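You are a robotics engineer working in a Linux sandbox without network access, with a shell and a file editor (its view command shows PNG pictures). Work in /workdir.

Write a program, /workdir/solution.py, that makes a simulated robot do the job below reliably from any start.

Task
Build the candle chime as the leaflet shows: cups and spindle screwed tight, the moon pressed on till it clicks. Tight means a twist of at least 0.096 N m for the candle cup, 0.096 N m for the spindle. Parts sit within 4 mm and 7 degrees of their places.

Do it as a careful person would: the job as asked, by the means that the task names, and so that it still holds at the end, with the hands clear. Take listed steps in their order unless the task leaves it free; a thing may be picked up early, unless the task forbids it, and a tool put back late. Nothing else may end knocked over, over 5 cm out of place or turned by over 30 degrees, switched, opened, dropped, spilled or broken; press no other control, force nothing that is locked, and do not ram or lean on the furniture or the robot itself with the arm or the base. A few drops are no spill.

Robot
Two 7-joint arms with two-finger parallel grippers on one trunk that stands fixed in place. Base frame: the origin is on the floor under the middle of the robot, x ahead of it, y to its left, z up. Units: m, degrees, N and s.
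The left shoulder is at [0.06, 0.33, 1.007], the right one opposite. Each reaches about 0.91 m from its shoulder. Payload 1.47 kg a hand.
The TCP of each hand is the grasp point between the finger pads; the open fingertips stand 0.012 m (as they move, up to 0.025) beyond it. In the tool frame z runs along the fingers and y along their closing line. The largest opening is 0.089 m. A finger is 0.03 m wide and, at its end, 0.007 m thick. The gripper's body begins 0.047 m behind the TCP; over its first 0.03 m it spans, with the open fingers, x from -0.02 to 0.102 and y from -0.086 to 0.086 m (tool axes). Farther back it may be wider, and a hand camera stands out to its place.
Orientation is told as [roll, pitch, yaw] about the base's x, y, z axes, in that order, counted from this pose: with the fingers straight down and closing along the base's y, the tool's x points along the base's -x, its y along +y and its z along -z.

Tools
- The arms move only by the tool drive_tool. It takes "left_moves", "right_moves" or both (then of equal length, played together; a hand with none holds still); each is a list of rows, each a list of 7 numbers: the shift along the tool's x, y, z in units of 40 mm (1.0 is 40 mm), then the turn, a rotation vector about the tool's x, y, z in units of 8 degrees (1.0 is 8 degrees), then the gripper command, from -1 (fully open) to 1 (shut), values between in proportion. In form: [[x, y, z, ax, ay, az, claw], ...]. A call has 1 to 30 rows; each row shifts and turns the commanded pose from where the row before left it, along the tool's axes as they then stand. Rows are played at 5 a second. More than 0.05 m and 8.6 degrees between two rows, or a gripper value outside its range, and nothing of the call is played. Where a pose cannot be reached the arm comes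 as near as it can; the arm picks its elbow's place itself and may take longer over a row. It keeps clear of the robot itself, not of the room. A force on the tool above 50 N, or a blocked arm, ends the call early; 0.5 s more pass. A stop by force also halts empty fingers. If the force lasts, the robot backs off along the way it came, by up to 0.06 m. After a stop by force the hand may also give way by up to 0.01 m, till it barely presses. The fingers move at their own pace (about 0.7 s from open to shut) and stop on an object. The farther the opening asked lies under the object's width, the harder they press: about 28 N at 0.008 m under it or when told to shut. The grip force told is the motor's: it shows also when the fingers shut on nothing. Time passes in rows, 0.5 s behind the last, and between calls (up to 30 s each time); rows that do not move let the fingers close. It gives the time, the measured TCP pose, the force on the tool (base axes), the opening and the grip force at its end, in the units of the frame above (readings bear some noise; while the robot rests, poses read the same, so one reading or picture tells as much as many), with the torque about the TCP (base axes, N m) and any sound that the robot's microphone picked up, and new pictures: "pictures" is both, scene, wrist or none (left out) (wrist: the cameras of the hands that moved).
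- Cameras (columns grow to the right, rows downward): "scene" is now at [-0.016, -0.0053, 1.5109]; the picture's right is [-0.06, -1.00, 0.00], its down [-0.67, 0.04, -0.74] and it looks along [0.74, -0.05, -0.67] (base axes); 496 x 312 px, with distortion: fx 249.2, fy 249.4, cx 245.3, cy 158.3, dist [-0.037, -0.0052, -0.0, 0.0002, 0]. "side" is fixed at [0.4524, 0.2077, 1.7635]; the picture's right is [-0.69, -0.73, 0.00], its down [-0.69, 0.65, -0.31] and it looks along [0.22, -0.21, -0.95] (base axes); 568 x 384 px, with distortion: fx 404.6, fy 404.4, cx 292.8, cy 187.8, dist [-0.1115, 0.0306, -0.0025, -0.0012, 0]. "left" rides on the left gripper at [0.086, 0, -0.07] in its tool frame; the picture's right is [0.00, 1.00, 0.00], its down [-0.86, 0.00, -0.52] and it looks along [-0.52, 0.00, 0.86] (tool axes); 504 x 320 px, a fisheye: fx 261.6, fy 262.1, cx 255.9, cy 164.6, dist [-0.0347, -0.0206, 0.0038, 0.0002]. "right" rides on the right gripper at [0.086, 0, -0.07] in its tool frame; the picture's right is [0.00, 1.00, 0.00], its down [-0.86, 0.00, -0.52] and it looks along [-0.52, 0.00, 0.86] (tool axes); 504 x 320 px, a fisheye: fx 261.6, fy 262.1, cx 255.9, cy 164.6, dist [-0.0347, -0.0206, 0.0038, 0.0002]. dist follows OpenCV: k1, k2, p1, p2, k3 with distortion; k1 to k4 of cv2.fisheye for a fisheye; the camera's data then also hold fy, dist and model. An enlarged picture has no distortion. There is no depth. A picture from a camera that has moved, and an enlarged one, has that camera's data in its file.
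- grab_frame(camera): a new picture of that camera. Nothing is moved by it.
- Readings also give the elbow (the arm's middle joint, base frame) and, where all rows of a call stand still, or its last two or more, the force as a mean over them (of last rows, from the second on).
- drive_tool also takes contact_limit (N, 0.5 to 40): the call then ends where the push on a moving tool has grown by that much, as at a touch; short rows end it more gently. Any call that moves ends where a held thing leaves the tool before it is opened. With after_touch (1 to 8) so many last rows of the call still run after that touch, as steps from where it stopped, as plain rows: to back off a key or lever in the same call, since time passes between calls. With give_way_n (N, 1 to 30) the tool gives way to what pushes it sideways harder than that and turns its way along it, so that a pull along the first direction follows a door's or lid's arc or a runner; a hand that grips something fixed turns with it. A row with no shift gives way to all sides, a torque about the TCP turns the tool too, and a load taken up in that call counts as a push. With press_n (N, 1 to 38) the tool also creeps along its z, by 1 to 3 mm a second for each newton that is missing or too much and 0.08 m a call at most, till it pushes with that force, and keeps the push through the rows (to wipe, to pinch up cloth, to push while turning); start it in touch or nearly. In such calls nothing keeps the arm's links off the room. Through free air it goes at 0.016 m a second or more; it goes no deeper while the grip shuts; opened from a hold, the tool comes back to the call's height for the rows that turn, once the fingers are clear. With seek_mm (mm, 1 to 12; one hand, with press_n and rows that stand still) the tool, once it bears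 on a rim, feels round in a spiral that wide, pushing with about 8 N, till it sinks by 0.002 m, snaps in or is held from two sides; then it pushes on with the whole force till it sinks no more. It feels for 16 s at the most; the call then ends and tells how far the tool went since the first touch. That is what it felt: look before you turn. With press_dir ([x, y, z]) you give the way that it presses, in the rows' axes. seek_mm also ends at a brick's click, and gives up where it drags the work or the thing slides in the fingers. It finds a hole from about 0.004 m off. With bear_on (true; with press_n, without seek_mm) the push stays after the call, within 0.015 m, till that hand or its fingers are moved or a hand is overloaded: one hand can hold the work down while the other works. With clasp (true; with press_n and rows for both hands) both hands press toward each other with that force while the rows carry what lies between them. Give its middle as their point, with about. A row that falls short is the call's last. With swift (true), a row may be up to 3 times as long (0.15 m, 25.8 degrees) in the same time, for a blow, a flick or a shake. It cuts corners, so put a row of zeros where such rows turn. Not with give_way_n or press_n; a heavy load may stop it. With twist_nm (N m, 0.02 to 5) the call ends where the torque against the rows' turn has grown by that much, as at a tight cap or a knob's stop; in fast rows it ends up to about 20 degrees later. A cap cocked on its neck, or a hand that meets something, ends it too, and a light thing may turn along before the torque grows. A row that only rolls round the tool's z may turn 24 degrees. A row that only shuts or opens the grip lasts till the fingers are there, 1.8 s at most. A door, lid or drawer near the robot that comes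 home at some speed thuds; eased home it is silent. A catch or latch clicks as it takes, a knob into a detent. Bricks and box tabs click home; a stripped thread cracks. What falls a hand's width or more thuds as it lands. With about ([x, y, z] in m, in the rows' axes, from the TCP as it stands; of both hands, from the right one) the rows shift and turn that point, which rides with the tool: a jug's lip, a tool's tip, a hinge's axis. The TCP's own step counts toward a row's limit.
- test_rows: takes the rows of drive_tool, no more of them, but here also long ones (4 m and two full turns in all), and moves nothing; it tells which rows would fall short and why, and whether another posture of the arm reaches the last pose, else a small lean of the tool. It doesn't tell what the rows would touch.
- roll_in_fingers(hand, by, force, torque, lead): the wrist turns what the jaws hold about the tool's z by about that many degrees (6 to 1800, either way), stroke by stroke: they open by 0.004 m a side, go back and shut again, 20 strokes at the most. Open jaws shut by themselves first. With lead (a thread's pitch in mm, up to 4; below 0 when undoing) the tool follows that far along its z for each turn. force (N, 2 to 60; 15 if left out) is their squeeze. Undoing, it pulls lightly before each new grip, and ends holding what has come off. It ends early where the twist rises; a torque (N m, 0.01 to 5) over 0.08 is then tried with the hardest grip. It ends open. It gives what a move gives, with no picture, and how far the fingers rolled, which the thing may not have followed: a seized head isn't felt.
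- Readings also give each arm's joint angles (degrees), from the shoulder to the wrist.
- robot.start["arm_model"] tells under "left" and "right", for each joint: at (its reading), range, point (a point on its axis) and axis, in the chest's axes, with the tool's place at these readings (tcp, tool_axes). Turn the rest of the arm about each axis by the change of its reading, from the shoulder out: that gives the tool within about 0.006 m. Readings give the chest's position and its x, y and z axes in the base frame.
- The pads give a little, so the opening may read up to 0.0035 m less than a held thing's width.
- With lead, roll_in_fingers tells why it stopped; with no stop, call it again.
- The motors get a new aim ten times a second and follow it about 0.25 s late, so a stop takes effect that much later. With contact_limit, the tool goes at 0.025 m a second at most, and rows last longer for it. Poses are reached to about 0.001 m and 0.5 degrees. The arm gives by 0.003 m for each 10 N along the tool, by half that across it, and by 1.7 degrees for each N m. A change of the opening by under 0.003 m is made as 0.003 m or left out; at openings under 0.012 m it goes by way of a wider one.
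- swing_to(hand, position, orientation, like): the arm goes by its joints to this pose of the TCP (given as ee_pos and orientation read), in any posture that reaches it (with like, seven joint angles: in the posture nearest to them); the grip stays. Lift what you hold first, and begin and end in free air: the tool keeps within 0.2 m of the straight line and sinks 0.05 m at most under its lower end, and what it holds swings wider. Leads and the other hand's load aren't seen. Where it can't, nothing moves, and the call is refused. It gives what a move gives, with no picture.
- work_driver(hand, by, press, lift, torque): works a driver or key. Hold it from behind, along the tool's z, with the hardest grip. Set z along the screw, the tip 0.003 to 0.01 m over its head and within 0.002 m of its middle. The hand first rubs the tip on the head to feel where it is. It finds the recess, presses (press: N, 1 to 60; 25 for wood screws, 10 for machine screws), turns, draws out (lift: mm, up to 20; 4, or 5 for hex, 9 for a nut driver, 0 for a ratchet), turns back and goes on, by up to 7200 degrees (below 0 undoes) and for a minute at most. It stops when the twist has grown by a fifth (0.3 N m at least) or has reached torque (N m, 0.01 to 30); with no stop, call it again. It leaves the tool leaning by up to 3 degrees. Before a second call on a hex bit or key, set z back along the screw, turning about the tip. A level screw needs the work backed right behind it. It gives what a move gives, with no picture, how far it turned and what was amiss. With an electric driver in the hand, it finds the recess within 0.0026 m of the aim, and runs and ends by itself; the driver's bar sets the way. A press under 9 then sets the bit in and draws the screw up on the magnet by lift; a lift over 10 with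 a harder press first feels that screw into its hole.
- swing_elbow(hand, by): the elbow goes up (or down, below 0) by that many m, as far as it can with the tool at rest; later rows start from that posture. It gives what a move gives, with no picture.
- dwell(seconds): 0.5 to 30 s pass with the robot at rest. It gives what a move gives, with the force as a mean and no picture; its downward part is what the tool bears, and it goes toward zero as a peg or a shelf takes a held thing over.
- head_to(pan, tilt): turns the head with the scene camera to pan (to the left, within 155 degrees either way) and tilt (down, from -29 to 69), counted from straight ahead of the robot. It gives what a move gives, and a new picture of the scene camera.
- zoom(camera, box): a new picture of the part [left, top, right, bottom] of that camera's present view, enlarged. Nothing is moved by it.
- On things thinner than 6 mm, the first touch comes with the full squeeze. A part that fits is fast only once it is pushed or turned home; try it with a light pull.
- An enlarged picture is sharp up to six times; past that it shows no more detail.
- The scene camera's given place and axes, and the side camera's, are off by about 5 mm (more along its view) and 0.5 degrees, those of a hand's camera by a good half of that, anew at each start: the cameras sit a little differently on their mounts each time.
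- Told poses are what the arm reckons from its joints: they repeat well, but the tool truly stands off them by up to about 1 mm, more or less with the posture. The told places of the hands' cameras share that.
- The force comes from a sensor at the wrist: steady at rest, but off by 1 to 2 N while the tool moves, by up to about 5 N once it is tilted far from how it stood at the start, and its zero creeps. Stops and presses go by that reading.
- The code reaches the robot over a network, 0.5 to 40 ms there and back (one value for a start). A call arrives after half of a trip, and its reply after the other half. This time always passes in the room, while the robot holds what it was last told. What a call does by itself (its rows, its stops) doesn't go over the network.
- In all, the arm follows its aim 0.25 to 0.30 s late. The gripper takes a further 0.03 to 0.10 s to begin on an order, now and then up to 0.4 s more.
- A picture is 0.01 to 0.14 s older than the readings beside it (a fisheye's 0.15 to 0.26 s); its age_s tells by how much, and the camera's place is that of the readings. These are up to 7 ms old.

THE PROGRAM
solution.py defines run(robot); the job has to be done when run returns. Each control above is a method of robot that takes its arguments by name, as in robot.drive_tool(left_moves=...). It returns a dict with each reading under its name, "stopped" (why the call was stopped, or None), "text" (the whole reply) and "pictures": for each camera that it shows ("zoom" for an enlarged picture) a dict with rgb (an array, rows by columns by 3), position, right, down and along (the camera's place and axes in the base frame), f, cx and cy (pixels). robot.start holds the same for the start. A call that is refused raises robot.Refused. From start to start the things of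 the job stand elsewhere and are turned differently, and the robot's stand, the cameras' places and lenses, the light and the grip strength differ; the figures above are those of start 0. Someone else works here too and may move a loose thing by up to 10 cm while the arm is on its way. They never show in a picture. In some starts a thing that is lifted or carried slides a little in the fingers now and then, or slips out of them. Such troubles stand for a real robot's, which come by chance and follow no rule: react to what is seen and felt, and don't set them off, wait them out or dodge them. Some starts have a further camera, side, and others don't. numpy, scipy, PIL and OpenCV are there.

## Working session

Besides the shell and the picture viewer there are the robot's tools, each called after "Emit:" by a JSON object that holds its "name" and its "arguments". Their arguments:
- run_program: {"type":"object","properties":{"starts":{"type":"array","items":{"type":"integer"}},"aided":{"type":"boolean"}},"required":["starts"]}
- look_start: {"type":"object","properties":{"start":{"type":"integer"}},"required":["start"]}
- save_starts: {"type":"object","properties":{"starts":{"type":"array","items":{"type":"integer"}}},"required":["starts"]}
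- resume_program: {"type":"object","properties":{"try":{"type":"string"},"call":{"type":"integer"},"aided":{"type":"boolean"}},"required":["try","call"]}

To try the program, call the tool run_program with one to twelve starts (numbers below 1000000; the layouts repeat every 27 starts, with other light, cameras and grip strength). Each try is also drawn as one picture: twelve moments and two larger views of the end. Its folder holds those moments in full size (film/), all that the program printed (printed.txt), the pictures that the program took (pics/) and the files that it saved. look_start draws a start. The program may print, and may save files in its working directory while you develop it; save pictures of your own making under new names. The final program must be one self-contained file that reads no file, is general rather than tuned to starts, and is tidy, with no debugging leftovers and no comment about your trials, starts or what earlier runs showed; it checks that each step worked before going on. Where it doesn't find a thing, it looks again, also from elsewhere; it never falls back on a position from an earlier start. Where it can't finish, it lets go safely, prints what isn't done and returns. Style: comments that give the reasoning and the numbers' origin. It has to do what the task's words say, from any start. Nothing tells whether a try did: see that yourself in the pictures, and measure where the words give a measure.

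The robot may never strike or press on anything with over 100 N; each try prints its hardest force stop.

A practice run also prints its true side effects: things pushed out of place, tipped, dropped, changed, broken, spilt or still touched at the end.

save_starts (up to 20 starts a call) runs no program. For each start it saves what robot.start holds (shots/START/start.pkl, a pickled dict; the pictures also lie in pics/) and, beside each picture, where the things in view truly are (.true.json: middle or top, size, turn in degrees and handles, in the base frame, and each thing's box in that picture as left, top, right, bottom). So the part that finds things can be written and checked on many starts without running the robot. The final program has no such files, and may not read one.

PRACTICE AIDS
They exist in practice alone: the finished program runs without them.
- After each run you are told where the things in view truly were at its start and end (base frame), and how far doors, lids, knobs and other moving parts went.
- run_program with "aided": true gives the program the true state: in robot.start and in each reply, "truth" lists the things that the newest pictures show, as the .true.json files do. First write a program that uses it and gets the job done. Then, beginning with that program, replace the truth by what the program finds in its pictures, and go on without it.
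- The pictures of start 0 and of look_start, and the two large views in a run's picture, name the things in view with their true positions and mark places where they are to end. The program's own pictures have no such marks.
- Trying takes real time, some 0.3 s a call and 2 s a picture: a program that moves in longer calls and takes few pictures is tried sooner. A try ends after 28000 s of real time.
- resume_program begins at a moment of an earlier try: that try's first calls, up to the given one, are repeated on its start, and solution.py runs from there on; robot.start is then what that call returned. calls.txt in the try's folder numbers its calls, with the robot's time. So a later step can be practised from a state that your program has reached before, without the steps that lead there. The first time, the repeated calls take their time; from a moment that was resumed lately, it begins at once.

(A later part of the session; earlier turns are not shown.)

Emit:
{"name": "resume_program", "arguments": {"try": "035_start18", "call": 466}}

```text
start 18: the program ran to its end; ended at 1028 s after 12 calls; force stops 0; side effects: chime column is still touched; picture: runs/036_start18/film.png
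truly, at the start (base frame, m): chime candle middle [0.587, 0.29, 0.798], turned -90.0 degrees; chime candle middle [0.637, 0.29, 0.798], turned -90.0 degrees; chime candle middle [0.687, 0.29, 0.798], turned -90.0 degrees; chime candle middle [0.737, 0.29, 0.798], turned -90.0 degrees; chime column middle [0.667, 0.22, 0.819], turned -90.0 degrees; bell bar middle [0.837, -0.04, 0.776], turned -90.0 degrees; dome bell middle [0.619, 0.117, 0.757], turned -163.0 degrees; dome bell middle [0.605, -0.206, 0.757], turned -177.0 degrees; star carrier middle [0.782, -0.255, 0.769], turned -90.0 degrees; star striker middle [0.582, -0.375, 0.8], turned -105.0 degrees; star striker middle [0.642, -0.375, 0.8], turned -85.0 degrees; star striker middle [0.702, -0.375, 0.8], turned -65.0 degrees; vane wheel middle [0.792, 0.2, 0.771], turned -90.0 degrees; candle cup middle [0.499, 0.18, 0.753], turned -87.0 degrees; candle cup middle [0.734, 0.096, 0.764], turned 143.0 degrees; candle cup middle [0.742, -0.378, 0.764], turned 89.0 degrees
truly, at the end (base frame, m): chime candle middle [0.587, 0.29, 0.798], turned -90.0 degrees; chime candle middle [0.637, 0.29, 0.798], turned -90.0 degrees; chime candle middle [0.687, 0.29, 0.798], turned -90.0 degrees; chime candle middle [0.737, 0.29, 0.798], turned -90.0 degrees; chime column middle [0.667, 0.215, 0.825], turned -91.0 degrees; bell bar middle [0.837, -0.04, 0.776], turned -90.0 degrees; dome bell middle [0.619, 0.117, 0.757], turned -163.0 degrees; dome bell middle [0.605, -0.206, 0.757], turned -177.0 degrees; star carrier middle [0.782, -0.255, 0.769], turned -90.0 degrees; star striker middle [0.582, -0.375, 0.8], turned -105.0 degrees; star striker middle [0.642, -0.375, 0.8], turned -85.0 degrees; star striker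 middle [0.702, -0.375, 0.8], turned -65.0 degrees; vane wheel middle [0.792, 0.2, 0.771], turned -90.0 degrees; candle cup middle [0.649, 0.004, 0.773], turned 82.0 degrees; candle cup middle [0.735, 0.004, 0.773], turned 160.0 degrees; candle cup middle [0.649, -0.082, 0.773], turned 73.0 degrees
{'stopped': None, 't': 1015.7, 'left_ee_pos': [0.6679, 0.2339, 0.8642], 'left_orientation': [0.3, 18.2, 90.4], 'left_force': [0.9, -0.3, -3.2], 'left_torque': [0.01, 0.13, -0.04], 'left_width': 0.0148, 'left_gripper_force': 22.3, 'left_joint angles': [-8.7, 34.0, 15.1, 90.2, 11.9, 56.3, -92.4], 'left_elbow': [0.2651, 0.348, 1.222]}
rest (array([ 0.88, -0.18, -3.25]), array([-0.01,  0.16, -0.05])) [0.67 0.23 0.86]
3 2 False stopped in row 8 (left hand): the force on the tool changed by as much as was asked; the commanded pose now lies on the row's line, as far along as the tool got [ 4.1 -9.5 -0.5] [ 0.3  0.9 -4.2] 1019.0
 back [ 1.4 -0.5 -2.6] 14.8
5 25 False stopped in row 2 (left hand): the force on the tool changed by as much as was asked; the commanded pose now lies on the row's line, as far along as the tool got [  4.2 -10.3  -0.1] [ 0.7  1.2 -3.8] 1022.5
 back [ 1.  -0.6 -2.8] 14.8
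8 25 False stopped in row 2 (left hand): the force on the tool changed by as much as was asked; the commanded pose now lies on the row's line, as far along as the tool got [ 4.1 -9.4 -0.3] [ 0.9  2.3 -3.7] 1026.0
 back [ 1.2 -0.3 -3.4] 14.8
```

```bash
cd /workdir; wc -l src/*; cat build.sh; cat src/e_world.py
```

```text
   231 src/a_geometry.py
   154 src/b_kit.py
   454 src/c_vision.py
   365 src/d_arm.py
   341 src/e_world.py
   225 src/f_plan.py
   714 src/g_job.py
  2484 total
#!/bin/bash
# build.sh [experiment file]: prog.py = the program + harness; solution.py = that + the experiment, or the program alone
cd /workdir; cat src/[a-z]_*.py dev.py > prog.py
cat src/[a-z]_*.py | grep -v '^ *note(' > final.py
if [ -n "$1" ]; then cat prog.py "$1" > solution.py; else cp final.py solution.py; fi


# --------------------------------------------------------------------- world

SEEN = 0.3      # the least share of a thing's outline on edges for it to count as there; a mirroring bell gives 0.4
CLEARLY_SEEN = 0.5      # a true fit gives 0.6 to 0.9, a part's pose that is some mm off 0.45 at most
POSE_ERROR = leeway(0.5, 0.08)  # how far a tool stands off its told pose: up to 1 mm, by the robot's description


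class World:
    """The robot, and all that it knows of the table."""

    def __init__(self, robot):
        self.robot, self.arms = robot, [Arm(robot, "left"), Arm(robot, "right")]
        self.head_stand = camera_pose(robot.start["pictures"]["scene"])
        self.head = Camera(robot, "scene", self.head_stand)
        self.base, self.tray, self.table = None, None, 0.0
        self.built, self.loose, self.stands, self.clutter = [], [], [], np.zeros((0, 3))
        self.surveyed, self.refuted = False, []

    def other(self, arm):
        return self.arms[arm is self.arms[0]]

    @property
    def things(self):
        return [thing for thing in (self.base, *self.built, *self.stands, *self.loose) if thing]

    def ground(self, points):
        """The height of table, mat or base plate under the points.

        The leaflet stands behind the tray and walls may stand beside it: there the ground counts as rising steeply.
        """
        height = np.full(points.shape[:-1], self.table)
        if self.tray:
            beyond = abs(apply(inverse(self.tray.pose), points)[..., :2]) - TRAY_HALF
            height += MAT_HEIGHT * (beyond < 0).all(-1)
            behind = (beyond[..., 0] - 0.03) * (points[..., 0] > self.tray.pose[0, 3])
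            beside = np.minimum(beyond[..., 1] - 0.2, abs(points[..., 1]) - 0.52)
            height += 7 * np.maximum(behind, 0) + 20 * np.maximum(beside, 0)
        if self.base:
            height += PLATE[1] * (length(points[..., :2] - self.base.pose[:2, 3]) < PLATE[0])
        return height

    def peril(self, points):
        """Roughly the chance that a part is lost if it slips out at each of the points.

        It bounces and rolls by about 0.4 of its fall, one time in three toward the table's edge, which may be as
        little as 30 mm from the tray. And the longer the fall, the likelier it ends where no hand gets at it.
        """
        fall = np.maximum(points[..., 2] - self.table - MAT_HEIGHT, 0.01)
        inside = np.maximum(points[..., 0] - self.tray.pose[0, 3] + TRAY_HALF[0] + 0.03, 0)
        return np.exp(-inside / (0.4 * fall)) / 3 + fall / 10

    def space(self, places, arm=None, without=(), extra=()):
        """The obstacles round the places; with an arm named, the other arm is one of them."""
        things = [thing for thing in (self.tray, *self.things) if thing and thing not in without]
        points = [self.clutter, *extra, *(thing.skin for thing in things)]
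        if arm:
            other = self.other(arm)
            points.append(filling(other.bodies(other.aim, other.width)))
        return Space(self.ground, np.concatenate(points), places)

    def screens(self):
        """The hands' triangles."""
        boxes = solids([(arm.told, hand_boxes(arm.width)) for arm in self.arms])
        return apply(boxes[:, None], CUBE).reshape(-1, 3, 3)

    def shoot(self, arm, points, stand=None):
        """A picture of the points from the arm's camera or, with no arm, from the head's."""
        if arm is None:
            return self.head.shoot(Link(self.head_stand), points, self.screens())
        return arm.camera.shoot(stand or Link(arm.told), points, self.screens())

    def travel(self, arm, goal, rest=SETTLE):
        """Takes the tool to the goal through free air.

        While no way is found, the search gets wider, the other arm goes home, and at last the tool feels its way back.
        """
        other = self.other(arm)
        for count in (60, 120, 180, 240):
            if count == 240:
                arm.slide(arm.aim @ move(z=-STAND_OFF), 5 * MM, contact_limit=3)
            if arm.flipped and self.drive(arm, arm.home, count, 0):
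                arm.swing_home()
            distance, twist = apart(arm.told, goal)
            if distance < 1.5 * MM and twist < 1:
                return
            if self.drive(arm, goal, count, rest) and not arm.flipped:
                return
            note(self.robot, 'no way', arm.name, count, arm.reading['stopped'])
            if count > 60 and not other.plan and apart(other.aim, other.home)[0] > 0.01:
                self.drive(other, other.home, count, 0)
        raise Trouble(f"the {arm.name} hand finds no free way")

    def drive(self, arm, goal, count, rest):
        """Searches a way among so many poses and follows it; tells whether the tool got to the goal."""
        corners = arm.route(goal, self.space([arm.aim[:3, 3], goal[:3, 3]], arm), count, self.peril)
        if corners is None:
            return False
        arm.trail = np.array([arm.aim, *corners])
        # A row that stands still at each corner lets the arm catch up.
        poses, done = np.array([T for a, b in itertools.pairwise(arm.trail) for T in (a, *line(a, b, *ROW))]), 1
        while done < len(poses):
            leg = poses[done:done + arm.leg(poses[done:])]
            done += len(leg)
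            if not arm.play(leg, rest * (done == len(poses))):
                arm.back_out(poses[:done])
                return False
            arm.raise_elbow()
        arm.aim = arm.told
        return True

    def viewpoint(self, arm, target, space, wish, near=0.03):
        """A free tool pose whose camera sees the target, as the wish (a cost of tool pose and eye) likes best."""
        def tool(rows):
            heading, lean, tilt, down, aside, distance = rows.T
            T = tool_axes(heading, lean) @ turn(x=tilt)
            eye = target - (T @ turn(x=aside, y=-down))[:, :3, 2] * distance[:, None]
            return pose(eye - T[:, :3, :3] @ arm.camera.pose[:3, 3]) @ T, eye

        def cost(rows, bar):
            T, eye = tool(rows)
            distance, twist = apart(T, arm.aim)
            strain = arm.strain(T)
            total = wish(T, eye) + strain ** 2 + 100 * np.maximum(strain - 0.9, 0) + distance + twist / 200
            total += (np.maximum(rows[:, 3] - 25, 0) / 10) ** 2
            open_ = total < min(bar, 15)
            gap = space.clearance(arm, T[open_], arm.width)
            total[open_] += np.maximum(25 * MM - gap, 0) / MM + space.blocked(eye[open_], target, near) / 3
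            return total + 100 * ~open_

        # The camera looks 31 degrees off the tool's z; the fingertips show at 40, so under 25 they are out of the way.
        rows, value = search(cost, (-180, -60, -60, 12, -25, 0.13), (180, 80, 60, 40, 25, 0.5))
        if value > 15:
            raise Trouble(f"the {arm.name} camera finds no view")
        return tool(rows[None])[0][0]

    def go_home(self, arm):
        self.travel(arm, arm.home, rest=0)

    def find_base(self):
        """Finds the base's round plate with the head camera, at whatever height its size tells."""
        for pan in (0, 25, -25):
            self.head_stand = camera_pose(self.robot.head_to(pan=pan, tilt=47)["pictures"]["scene"])
            spots = grid(np.arange(0.4, 1, 0.008), np.arange(-0.5, 0.5, 0.008), np.arange(0.6, 0.95, 0.03))
            view = self.shoot(None, spots[::97])
            pieces = view.outline(BASE.mesh, pose(spots.mean(0)), None, 50)
            scores = [view.agreement(BASE.mesh, pieces, pose(some), 2).mean(1) for some in np.array_split(spots, 50)]
            base = Thing(BASE, [Link(pose(spots[np.concatenate(scores).argmax()]))])
            adjust([base], [view], {base.links[0]: leeway(50)})
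            view = self.shoot(None, around(base.middle, 0.11))
            adjust([base], [view], {base.links[0]: leeway(50)}, width=8)
            scan_spin(base, [view], 45)
            if adjust([base], [view], {base.links[0]: leeway(20, (0, 0, 5))})[0][0] > 0.4:
                self.base, self.table = base, base.pose[2, 3] - MAT_HEIGHT
                base.links[0].accept()
                return
        raise Trouble("the chime's base is not to be seen")

    def calibrate_hand(self, arm):
        """Finds where the hand's camera truly sits from where it sees the open fingers, and gives views of the base."""
        base, views = self.base, []
        ahead = bearing(base.middle - arm.shoulder)
        for heading, lean in ((-100, 35), (0, 20), (100, 10)):
            axes = tool_axes(ahead + heading * np.sign(ahead), lean)

            def wish(T, eye):
                return apart(T, axes)[1] / 10 + 20 * length(eye - base.middle)

            self.travel(arm, self.viewpoint(arm, base.middle, self.space([base.middle], arm), wish, near=0.2))
            views.append(self.shoot(arm, around(base.middle, 0.105)))
            if len(views) == 1:
                fingers = Thing(None, [Link(arm.told)], OPEN_FINGERS)
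                tips = apply(arm.told, around(0, (0.02, 0.055, 0.015)))
                view = arm.camera.shoot(Link(arm.told), tips, np.zeros((0, 3, 3)))
                if locate(fingers, [view], leeway(10)) < 0.25:
                    raise Trouble(f"the {arm.name} camera does not see its fingers")
                arm.camera.mount.nominal = inverse(fingers.pose) @ arm.told @ arm.camera.mount.pose
                views[0].update()
                locate(base, views, leeway(30, (0, 0, 1)))
        self.go_home(arm)
        return views

    def calibrate(self):
        """Finds base and tray, and with them how the three cameras truly sit on their mounts."""
        self.find_base()
        base, seen_by_head = self.base, self.base.pose
        # Till the table has been looked at, all that is up to 0.15 m over it counts as taken.
        self.clutter = base.middle + grid(np.arange(-0.2, 0.3, 0.02), np.arange(-0.5, 0.5, 0.02), [0.15])
        views = [view for arm in self.arms for view in self.calibrate_hand(arm)]
        # Only with the right mounts do views from a differently turned hand agree on the base.
        leeways = {base.links[0]: leeway(5, (0, 0, 2)), **{arm.camera.mount: leeway(0.5, 0.4) for arm in self.arms},
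                   **{view.links[0]: POSE_ERROR for view in views}}
        if adjust([base], views, leeways, width=10)[0][0] < 0.4:
            raise Trouble("the cameras do not agree on the base")
        for link in leeways:
            link.accept()
        self.table = base.pose[2, 3] - MAT_HEIGHT
        self.head.mount.nominal = inverse(self.head_stand) @ base.pose @ inverse(seen_by_head) @ self.head_stand

    def overview(self):
        """Pictures of the tray and the table round it: three from the head, and two from above with each hand."""
        middle = (self.tray or self.base).pose[:3, 3]
        for arm in self.arms:
            self.go_home(arm)
        views = [self.shoot(None, around(middle + (-0.02, y, 0), (0.22, 0.1, 0))) for y in (0.26, 0, -0.26)]
        for arm in self.arms:
            for y in (0.35, 0.12):
                # A little elsewhere each time, so that what was hidden once comes into view.
                y += RANDOM.uniform(-0.08, 0.04) * bool(self.tray)
                target = middle + (-0.01, np.sign(arm.shoulder[1]) * y, 0)

                # From this height and lean the table's depth just fits between the fingers and the picture's top.
                def wish(T, eye):
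                    return 40 * length(eye - target - 0.48 * UP) + apart(T, tool_axes(0, 18))[1] / 8

                self.travel(arm, self.viewpoint(arm, target, self.space([target], arm), wish, near=0.2))
                views.append(self.shoot(arm, around(target, (0.21, 0.17, 0))))
            self.go_home(arm)
        return views

    def spots(self, step):
        """Places on the ground where a part may lie: the tray, and the table in front and beside."""
        x, y = TRAY_HALF
        spots = grid(np.arange(-x - 0.06, x + 0.02, step), np.arange(-y - 0.16, y + 0.16, step), [0])
        spots = apply(self.tray.pose, spots)
        spots[:, 2] = self.ground(spots)
        return spots

    def find_tray(self, views):
        """Finds the tray under the base; learns by it the head camera's mount and how each camera sees colours."""
        by_hands = [view for view in views if self.head.mount not in view.links]
        tray = Thing(TRAY, [Link(pose(self.base.pose[:3, 3]))])
        if locate(tray, by_hands, leeway((120, 120, 0), (0, 0, 5)), [self.base]) < 0.4:
            raise Trouble("the tray is not to be seen")
        adjust([tray, self.base], views, {tray.links[0]: leeway((3, 3, 0), (0, 0, 0.5)), self.head.mount: leeway(10, 1),
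                                          **{view.links[0]: POSE_ERROR for view in by_hands}}, width=8)
        self.tray = tray
        spots = self.spots(0.01)
        for camera in (self.head, *(arm.camera for arm in self.arms)):
            own = [view for view in views if camera.mount in view.links]
            for name, height in (("table", 0), ("mat", MAT_HEIGHT), ("brass", MAT_HEIGHT + PLATE[1])):
                points = spots[abs(spots[:, 2] - self.table - height) < MM]
                seen = [sample(view.chroma, view.pixels(points))[view.shows(view.pixels(points))] for view in own]
                camera.palette[name] = np.median(np.concatenate(seen), 0)
            # The kit's other colours are measured against its brass, so that a colour cast drops out.
            brass = camera.palette["brass"]
            camera.palette.update(silver=brass - (0.19, 0.58), wood=brass - (0.02, 0.38), wax=brass - (-0.1, 1.11))

    def take_stock(self, views):
        """Finds all that is not built in. What is still seen where it was needs no search."""
        def there(thing):
            others = [other for other in self.things if other is not thing]
            return likeness(thing.kind, thing.pose[None], views, 2 * MM, others)[0] > LIKELY

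        def explain(thing):
            for view in views:
                view.explain(thing.triangles)

        def found(thing, among):
            among.append(thing)
            explain(thing)

        spots, first = self.spots(0.004), not self.stands
        moved = [stand for stand in self.stands if stand.kind and not there(stand)]
        self.stands = [stand for stand in self.stands if stand not in moved]
        # What stands in a holder or a slot stays there, and goes where that goes.
        gone = [SLOTS[stand.kind][0] for stand in moved]
        self.loose = [thing for thing in self.loose if (thing.kind not in gone if thing.sunk else there(thing))]
        for view in views:
            view.explain(view.screens_of([thing for thing in self.things if thing.kind not in SLOTS]))
        for kind, (held_kind, slots) in SLOTS.items():
            stand = next((stand for stand in self.stands if stand.kind is kind), None)
            if stand is None:
                stand = seek(kind, views, spots[spots[:, 2] > self.table], self.things)
                if stand is None:
                    raise Trouble(f"the {kind.name} is not to be seen")
                self.stands.append(stand)
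            for x in slots:
                thing = Thing(held_kind, [Link(stand.pose @ move(x * MM, 0, held_kind.raised * MM))])
                thing.sunk = held_kind.sunk
                if any(length(other.middle - thing.middle) < 0.01 for other in self.loose):
                    continue
                if held_kind.period:
                    scan_spin(thing, views, held_kind.period / 2, [stand])
                # A star goes by its outline alone, since it mirrors the wood.
                share = adjust([thing], views, {thing.links[0]: slack(thing, 1)}, 2, self.things)[0][0]
                if share > 0.5 and (held_kind is STRIKER or there(thing)):
                    found(thing, self.loose)
            explain(stand)
        if not first:
            # Behind the tray stands the leaflet, whose drawings would pass for fallen parts.
            behind = self.tray.pose @ pose((TRAY_HALF[0] + 0.03, -0.6, 0), np.diag((0.5, 1.2, MM)))
            for view in views:
                view.explain(apply(behind, CUBE))
        for kind, count in COUNTS.items():
            for _ in range(count - sum(thing.kind is kind for thing in self.things)):
                thing = seek(kind, views, spots, self.things, self.refuted, fallen=not first)
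                if thing is None:
                    break
                found(thing, self.loose)
                T = thing.pose
                raised = T[2, 3] - self.ground(T[None, :3, 3])[0]
                if kind.holder and angle(T[:3, 2], UP) < 20 and raised > (kind.raised - 4) * MM:
                    thing.sunk = kind.sunk
                    if not any(stand.mesh is kind.holder for stand in self.stands):
                        found(Thing(None, [Link(T)], kind.holder), self.stands)

        # What is left that is neither table nor mat, such as a cloth, counts as a heap 60 mm high.
        spots = self.spots(0.008) + 0.025 * UP
        pixels = [view.pixels(spots) for view in views]
        seen = sum(sample(view.free, p) for view, p in zip(views, pixels))
        odd = sum(sample(view.free * (1 - view.paint["table"] - view.paint["wood"] - view.paint["mat"]), p)
                  for view, p in zip(views, pixels))
        spots = spots[(odd > np.maximum(1.5, 0.7 * seen)) & (spots[:, 0] > self.tray.pose[0, 3] - TRAY_HALF[0])]
        self.clutter = np.concatenate([spots + height * UP for height in (-0.015, 0, 0.015, 0.03)])

    def follow_tray(self, views):
        """Tray and base stand loose too: each may have been pushed a little, or moved by 10 cm with all on it."""
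        base, tray, near = self.base, Thing(TRAY, [Link(self.tray.pose)]), leeway((4, 4, 0), (0, 0, 3))
        elsewhere = locate(tray, views, leeway((110, 110, 0), (0, 0, 5)), self.things)
        if elsewhere > locate(self.tray, views, near / 2, self.things) + 0.1:
            for thing in (base, *self.stands, *self.loose):
                thing.links[0].nominal = tray.pose @ inverse(self.tray.pose) @ thing.links[0].nominal
            self.tray = tray
        if locate(base, views, near, self.built) < SEEN:
            locate(base, views, leeway((110, 110, 0)))
            scan_spin(base, views, 45, self.built)
            if locate(base, views, near, self.built) < SEEN:
                raise Trouble("the base is not to be seen")

    def survey(self):
        """Looks over the whole table, unless nothing unforeseen has happened since the last time."""
        if self.surveyed:
            return
        views = self.overview()
        if self.tray is None:
            self.find_tray(views)
        self.follow_tray(views)
        self.take_stock(views)
        self.surveyed = True
```

```bash
cd /workdir; cat src/d_arm.py
```

```text
# ---------------------------------------------------------------------- arms

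WIDEST = 89             # mm: the grippers' largest opening
ROW = (0.04, 8)         # drive_tool's units of shift and turn; also the longest row used here
SETTLE = 3              # rows that stand still before a picture: the arm is 0.3 s late, the picture 0.26 s old
STAND_OFF = 55 * MM     # from here the hand's camera sees a part past the fingertips
UPPER_ARM, FOREARM, WRIST_OFFSET, HAND_LENGTH = 0.2977, 0.3512, 0.076, 0.247    # from robot.start["arm_model"]
SAG = 15 * MM           # of the elbow under its highest place; swing_elbow itself leaves up to 10
FOREARM_KINK = 12.75    # the forearm's own axis lies this far under the line from elbow to wrist
OPEN_FINGERS = Mesh(*[box(14.7, 3.9, -25.6, 11.8, (-0.5, y)) for y in (-48.5, 48.5)])   # in the tool's frame
CORNERS = grid((0, 1), (0, 1), (0, 1))
CUBE = Mesh(box(0.5, 0.5, 0, 1, (0.5, 0.5))).triangles / MM


def tool_axes(heading, lean):
    """The tool with its x (the camera's side) at this bearing and its fingers leaned that way from straight down."""
    return turn(x=180, y=-lean, z=heading)


def fingertip(opening):
    """How far the fingertips stand beyond the TCP (mm): they swing on links of 55 mm, from 12 when open to 25."""
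    return np.sqrt(55 ** 2 - (opening / 2 - 8.8) ** 2) - 30


def hand_boxes(opening):
    """The hand as boxes (low and high corner, in the tool's frame) that count on both sides of y = 0.

    The sizes come from the gripper's description and from pictures that one hand took of the other.
    """
    h, t = opening / 2, fingertip(opening)
    boxes = [(-15, h, t - 11, 15, h + 7.5, t), (-15, h, t - 43, 15, h + 14, t - 11),                    # finger
             (-14, h + 3, t - 72, 14, h + 22, t - 43), (-8, h + 20, t - 72, 8, h + 34, t - 50),         # its root
             (-8, 35, t - 83 - 0.44 * h, 8, 54 + 0.76 * h, t - 61),                                     # its links
             (-23, -54, -62, 34, 54, -47), (-29, -54, -90, 37, 54, -62), (-38, -54, -165, 40, 54, -90),  # body
             (-58, -20, -122, -30, 20, -81), (-48, -48, -300, 48, 48, -165),                            # plug, wrist
             (73, -15, -104, 115, 15, -62), (38, -6, -128, 80, 6, -95)]                                 # camera
    zero = 0 * vector(h)    # gives every corner the shape of a stack of openings
    return np.stack([np.stack([vector(*b[:3]) + zero, vector(*b[3:]) + zero], -2) for b in boxes], -3) * MM


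def solids(bodies):
    """Every box of the bodies, mirror images too, as a pose that also stretches the unit cube to it."""
    stretched = []
    for T, boxes in bodies:
        for low, high in boxes:
            for y in {low[1], -high[1]}:
                stretched.append(T @ pose((low[0], y, low[2]), np.diag(high - low)))
    return np.array(stretched)


def filling(bodies, step=12 * MM):
    """Points that fill the bodies."""
    return np.concatenate([apply(S, grid(*(np.linspace(0, 1, 2 + int(side / step)) for side in length(S[:3, :3].T))))
                           for S in solids(bodies)])


def gaps(T, boxes, points):
    """For each pose of a body, how far each point lies outside its boxes (below 0 inside), along the freest axis."""
    columns = np.c_[points, np.ones(len(points))].T.astype(np.float32)      # single precision, for speed
    x, y, z = np.moveaxis(inverse(T)[:, :3].astype(np.float32) @ columns, 1, 0)
    y, nearest = np.abs(y), np.inf
    middles, halves = (np.moveaxis(v, (-2, -1), (0, 1))[..., None].astype(np.float32)
                       for v in (boxes.mean(-2), np.ptp(boxes, axis=-2) / 2))
    for m, h in zip(middles, halves):
        outside = np.maximum(np.maximum(abs(x - m[0]) - h[0], abs(y - m[1]) - h[1]), abs(z - m[2]) - h[2])
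        nearest = np.minimum(nearest, outside)
    return nearest


class Space:
    """What a hand must keep clear of: the ground, and balls that are smallest near the places of work."""

    def __init__(self, ground, points, places):
        def cells(p):
            far = length(p[:, None] - np.array(places)).min(1)
            return np.select([far < 0.03, far < 0.07, far < 0.15], [2, 4, 8], 16) * MM

        self.ground = ground or (lambda p: np.full(p.shape[:-1], -1.0))
        # The ground itself needs no balls, except along its steps.
        points = points[points[:, 2] > self.ground(points[:, None] + around(0, 3 * MM)).min(1) + 0.5 * MM]
        self.points = thinned(points, cells(points))
        self.radii, self.tree = (0.6 * cells(self.points)).astype(np.float32), KDTree(self.points)

    def clearance(self, arm, T, opening, laden=True):
        """For each of a stack of tool poses, the least gap of hand, forearm and load to anything; exact up to 40 mm."""
        least, opening = np.full(len(T), np.inf), np.broadcast_to(opening, len(T))
        for i in range(0, len(T), 32):
            rows = slice(i, i + 32)
            for frames, boxes in arm.bodies(T[rows], opening[rows])[:2 + laden]:
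                corners = boxes[..., CORNERS, (0, 1, 2)].reshape(boxes.shape[:-3] + (-1, 3))
                corners = apply(frames, np.concatenate([corners, corners * (1, -1, 1)], -2))
                near = ((self.points > corners.min((0, 1)) - 0.05) & (self.points < corners.max((0, 1)) + 0.05)).all(1)
                least[rows] = np.min([least[rows], (corners[..., 2] - self.ground(corners)).min(1),
                                      (gaps(frames, boxes, self.points[near]) - self.radii[near]).min(1, initial=1)], 0)
        return least

    def room(self, points):
        """The gap from each point to the nearest ball."""
        distance, nearest = self.tree.query(points)
        return distance - self.radii[nearest]

    def blocked(self, eyes, target, near):
        """Per eye, the degrees by which a ball reaches into the cone of sight. Balls near the target don't count."""
        distance = length(self.points - target)
        rays, distance = unit(self.points - target)[distance > near], distance[distance > near]
        off = np.arccos(np.clip(unit(eyes - target) @ rays.T, -1, 1)) / DEG
        return ((12 - off) * (distance < length(eyes - target)[:, None])).max(1, initial=0)


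class Arm:
    def __init__(self, robot, name):
        self.robot, self.name, self.reading = robot, name, robot.start
        self.shoulder = np.add(robot.start["arm_model"][name]["point"][1], robot.start["chest position"])
        self.aim, self.opening = self.told, WIDEST      # what the arm was last told to do
        self.camera = Camera(robot, name, self.told)
        self.plan = None                                # set while the fingers are round a part
        self.trail = self.aim[None]                     # the corners of its last way through free air
        self.load = None                                # the carried thing; its first link is where the tool stands
        self.heard = ""                                 # the sounds during its moves

    def read(self, what):
        return np.array(self.reading[f"{self.name}_{what}"])

    @property
    def told(self):
        return move(*self.read("ee_pos")) @ turn(*self.read("orientation")) @ turn(y=180)

    @property
    def width(self):
        return self.read("width") / MM

    @property
    def holds(self):
        """Whether the fingers read the planned width, less what the pads give: up to 3.5 mm, little on thin things."""
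        width = self.plan.grip.width
        return max(width - 4, width / 3) < self.width < width + 2

    @property
    def flipped(self):
        """Whether the upper arm or the wrist is bent backward; then the links are not where they are reckoned to be."""
        upper_arm, wrist = self.read("joint angles")[[1, 5]]
        return upper_arm < -10 or wrist < 0

    @property
    def in_hand(self):
        """The load's pose in the tool's frame."""
        return inverse(self.load.links[0].pose) @ self.load.pose

    @property
    def home(self):
        """Over the table's near side, too high to hide anything on it from the head's camera."""
        return move(0.59, 1.2 * self.shoulder[1], self.shoulder[2] + 0.04) @ tool_axes(0, 0)

    def links(self, T):
        """Elbow, wrist, the forearm's axis and the wrist offset's direction, with the elbow up as the arm keeps it."""
        z = T[..., :3, 2]
        flange = T[..., :3, 3] - HAND_LENGTH * z
        axis = flange - self.shoulder
        for _ in range(4):
            offset = unit(axis - dot(axis, z)[..., None] * z)
            wrist = flange - WRIST_OFFSET * offset
            span, out = length(wrist - self.shoulder)[..., None], unit(wrist - self.shoulder)
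            up = unit(UP - out * out[..., 2:])
            rise = np.arccos(np.clip((UPPER_ARM ** 2 + span ** 2 - FOREARM ** 2) / (2 * UPPER_ARM * span), -1, 1))
            elbow = self.shoulder + UPPER_ARM * (np.cos(rise) * out + np.sin(rise) * up)
            fall = np.arcsin(np.clip(UPPER_ARM * np.sin(rise) / FOREARM, -1, 1)) + FOREARM_KINK * DEG
            axis = np.cos(fall) * out - np.sin(fall) * up
        return elbow, wrist, axis, offset

    def strain(self, T):
        """0 where the arm reaches the pose with ease, 1 at the edge of what it can follow, more beyond.

        The edges: the arm nearly stretched (0.649 m) or folded, the upper arm nearly upright or the wrist
        nearly straight (there joints spin wildly), the two rolling joints near their stops at 175 degrees,
        and the wrist so near the trunk that the arm dodges it.
        """
        elbow, wrist, axis, offset = self.links(T)
        z, span = T[..., :3, 2], length(wrist - self.shoulder)
        forward = dot(elbow - self.shoulder, unit((wrist - self.shoulder) * (1, 1, 0)))
        bend = angle(axis, z)
        forearm_roll = angle_about(axis, np.cross(UP, wrist - self.shoulder), np.cross(axis, z))
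        hand_roll = angle_about(z, offset, T[..., :3, 0])
        ahead = wrist[..., 0] + WRIST_OFFSET * np.minimum(offset[..., 0], 0)
        return np.max([0 * span, (span - 0.585) / 0.04, (0.3 - span) / 0.05, (0.06 - forward) / 0.05,
                       (40 - bend) / 18, (bend - 130) / 20,
                       (abs(forearm_roll) - 125) / 30, (abs(hand_roll) - 140) / 22, (0.25 - ahead) / 0.07], 0)

    def bodies(self, T, opening):
        """Hand, forearm and load as pairs of pose and boxes. The forearm's radius is 45 mm, plus room for its sag."""
        elbow, wrist, *_ = self.links(T)
        along = unit(elbow - wrist)
        across = unit(np.cross(UP, along))
        bodies = [(T, hand_boxes(opening)),
                  (pose(wrist, np.stack([along, across, np.cross(along, across)], -1)),
                   np.array([[(-0.06, -0.06, -0.06), (FOREARM, 0.06, 0.06)]]))]
        if self.load:
            half = np.ptp(self.load.mesh.skin, axis=0) / 2
            bodies.append((T @ self.in_hand @ pose(self.load.mesh.middle), np.array([[-half, half]])))
        return bodies

    def play(self, poses=(), rest=0, **limits):
        """Drives through the poses, then stands still for some rows. Tells whether it got to the last one."""
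        poses = np.array([self.aim, *poses])
        poses = np.concatenate([poses, np.repeat(poses[-1:], rest, 0)])
        poses[:, :3, 3] = poses[:, :3, 3].round(4)      # as the robot does after each row; else small steps get lost
        steps = inverse(poses[:-1]) @ poses[1:]
        claw = np.full(len(steps), 1 - 2 * self.opening / WIDEST)
        rows = np.c_[steps[:, :3, 3] / ROW[0], rotvec(steps) / DEG / ROW[1], claw]
        for i in range(0, len(rows), 30):       # the most that a call takes
            self.reading = self.robot.drive_tool(**{f"{self.name}_moves": rows[i:i + 30].tolist()}, **limits)
            self.aim = poses[min(i + 30, len(rows))]
            self.heard += str(self.reading.get("heard") or "")
            distance, twist = apart(self.aim, self.told)
            short = self.reading["stopped"] or distance > 4 * MM or twist > 2   # four times the arm's usual miss
            if short:
                self.aim = self.told
            if self.load and not self.holds:
                kind, self.load = self.load.kind, None
                raise Trouble(f"the {kind.name} has left the fingers")
            if short:
                return False
        return True

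    def slide(self, goal, step=ROW[0], rest=0, **limits):
        """A straight move; its speed is five steps a second."""
        return self.play(line(self.aim, goal, step), rest, **limits)

    def set_fingers(self, opening, then=(), **limits):
        """Moves the fingers and, once they are there, drives through the poses."""
        self.opening = float(opening)
        return self.play([self.aim, *then], **limits)

    def reach(self, plan, thing):
        """From standing off, puts the open fingers round the thing."""
        self.plan, goal = plan, thing.pose @ plan.hold
        self.slide(goal @ move(z=-0.85 * STAND_OFF))
        # A touch in the last 3 mm, on the ground or on a shoulder of the part, still leaves a good grip.
        if not self.slide(goal, 4 * MM, contact_limit=5) and apart(self.told, goal)[0] > 3 * MM:
            raise Trouble(f"the fingers are stopped on their way to the {thing.kind.name}")

    def touch_down(self, most, gap):
        """Feels for the ground, so far down at most, and stands over it by the gap."""
        self.slide(move(z=-most) @ self.aim, MM, contact_limit=2)
        self.slide(move(z=gap) @ self.told, rest=1)

    def squeeze(self, then=(), **limits):
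        """Shuts the fingers on the part; the full force comes 8 mm under its width."""
        self.set_fingers(max(0, self.plan.grip.width - 9), then, **limits)
        if not self.holds:
            raise Trouble(f"the fingers shut to {self.width:.0f} mm instead of {self.plan.grip.width:.0f}")

    def carry(self, kind):
        """Counts the part as riding with the tool. It can slip about the middle of where the pads bear."""
        pads = pose(apply(inverse(self.plan.hold), self.plan.centre[None])[0])
        self.load = Thing(kind, [Link(self.told), Link(pads), Link(inverse(self.plan.hold @ pads))])

    def withdraw(self):
        """Opens the fingers and draws them back from the part."""
        opening, self.plan, self.load = self.plan.opening, None, None
        self.set_fingers(opening, line(self.aim, self.aim @ move(z=-STAND_OFF), 10 * MM), rest=SETTLE)

    def feel(self, point, after=()):
        """The force on the tool at rest, and its torque about the point, after driving through some poses."""
        self.play(after, rest=3)
        force = self.read("mean force")
        return force, self.read("torque") + np.cross(self.told[:3, 3] - point, force)

    def swing_home(self):
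        """Goes home by the joints, into the posture that the strain is reckoned for. Needs free air on the way."""
        self.reading = self.robot.swing_to(hand=self.name, position=self.home[:3, 3].tolist(), orientation=[0, 0, 180],
                                           like=[-8, 20, 0, 85, 0, 75, -8])
        self.aim = self.told

    def leg(self, poses):
        """Through how many of the poses the arm gets before its elbow sags; at least two, so that it gets on.

        The arm follows its rows by the smallest steps of its joints, and that lets the elbow drift aside and down.
        """
        model, chest = self.robot.start["arm_model"][self.name], self.robot.start["chest position"]
        points, axes = np.add(model["point"], chest), np.array(model["axis"])
        tool = pose(np.add(model["tcp"], chest), np.transpose(model["tool_axes"]))
        changes = (self.read("joint angles") - model["at"]) * DEG
        for count, goal in enumerate(poses):
            for j, change in enumerate(changes):
                T = pose(points[j], spin(unit(axes[j]) * change)) @ pose(-points[j])
                points[j:], axes[j:], tool = apply(T, points[j:]), axes[j:] @ T[:3, :3].T, T @ tool
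            if count >= 2 and self.links(tool)[0][2] - points[3, 2] > SAG + 5 * MM:
                return count
            jacobian = np.c_[np.cross(axes, tool[:3, 3] - points), axes].T
            changes = np.linalg.pinv(jacobian) @ np.r_[goal[:3, 3] - tool[:3, 3], rotvec(goal @ inverse(tool))]
        return len(poses)

    def back_out(self, way):
        """Goes a few poses back along a way that it could not follow. If something stopped it, that needs a look."""
        stopped = self.reading["stopped"]
        distance, twist = apart(way, self.told)
        for T in way[np.argmin(distance / ROW[0] + twist / ROW[1])::-1][1:4]:
            self.slide(T, ROW[0] / 2)
        self.raise_elbow()
        if stopped:
            raise Trouble(f"the {self.name} hand has met something on its way ({stopped})")

    def raise_elbow(self):
        """Brings a sagging elbow back up, where strain and clearance expect it."""
        rise = self.links(self.aim)[0][2] - self.read("elbow")[2]
        if rise > SAG:
            self.reading = self.robot.swing_elbow(hand=self.name, by=float(rise))
            self.aim = self.told
            self.play(rest=SETTLE)

    def route(self, goal, space, count, peril):
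        """The corners of the quickest free way to the goal among so many random poses, by a lazily checked road map.

        With a load, time counts the more, the greater the peril of a slip is: so it goes low and away from the edge.
        """
        ends, opening = np.array([self.aim, goal]), self.width
        straight = line(*ends, 0.005, 1)
        between, roundabout = straight[RANDOM.integers(len(straight), size=(2, count))]
        between[1::3, :3, :3] = tool_axes(*RANDOM.uniform((-130, 0), (130, 30), (count // 3, 2)).T)[:, :3, :3]
        between[2::3] = between[2::3] @ turn(*RANDOM.normal(0, 30, (3, count // 3)))
        between = pose(RANDOM.uniform((-0.2, -0.1, -0.02), (0.03, 0.1, 0.16), (count, 3))) @ between
        if self.load:
            between = np.r_[between, pose(RANDOM.uniform((0, -0.2, 0), (0.18, 0.2, 0.03), (count, 3))) @ roundabout]
        # The narrow places are at the ends, so more poses lie round them, turned much as they are.
        near = shift(RANDOM.normal((0, 0, -0.03, 0, 0, 0), leeway(45, 6), (count // 2, 6)))
        near = ends[np.arange(count // 2) % 2] @ near
        aside = [*grid((-0.07, 0, 0.07), (-0.07, 0, 0.07), (0.01,)), *(d * UP for d in (0.03, 0.08, 0.15))]
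        nodes = np.concatenate([ends, self.trail, *(pose(step) @ ends for step in aside),
                                *(ends @ move(z=-d) for d in (0.04, 0.1)), between, near])
        at_ends = space.clearance(self, ends, opening), np.maximum(self.strain(ends), 1)

        def penalty(poses):
            """A gap of 20 mm is wanted, since the arm cuts corners; near the ends, only as much as they leave."""
            distance, twist = apart(poses[:, None], ends)
            away = distance + twist * DEG * 0.05
            left = np.maximum(at_ends[0], at_ends[0] * np.exp(-away / 0.04))    # an overlap has to fade quickly
            wanted = np.minimum((left + 0.15 * away).min(1), 20 * MM)
            gap = space.clearance(self, poses, opening)
            bearable = (at_ends[1] - 3 * away).max(1).clip(1) + 0.05
            fatal = (gap < np.minimum(wanted - MM, 3 * MM)) | (self.strain(poses) > bearable)
            return (np.maximum(wanted - gap, 0) / (6 * MM)) ** 2 + 1e4 * fatal

        nodes = nodes[(penalty(nodes) < 1e4) | (np.arange(len(nodes)) < 2)]
        distance, twist = apart(nodes[:, None], nodes)
        costs, checked = np.maximum(distance / ROW[0], twist / ROW[1]) + 2, set()      # in rows; two for each corner
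        if self.load:
            places = nodes[:, :3, 3]
            costs *= 0.2 + peril(np.linspace(places, places[:, None], 7)).mean(0) / 0.07    # on average, about 1
        while True:
            totals, previous = dijkstra(costs, indices=1, return_predecessors=True)
            path = [0]
            while path[-1] != 1:
                path.append(previous[path[-1]])
            unchecked = [edge for edge in itertools.pairwise(path) if edge not in checked]
            if totals[0] >= 1e4:
                return None
            if not unchecked:
                return nodes[path[1:]]
            i, j = unchecked[0]
            poses = line(nodes[i], nodes[j], 0.012, 5)
            blocked = penalty(poses[::5]).max() >= 1e4      # a first glance spares most of the work
            costs[i, j] = costs[j, i] = costs[i, j] + (1e4 if blocked else penalty(poses).sum())
            checked |= {(i, j), (j, i)}
```

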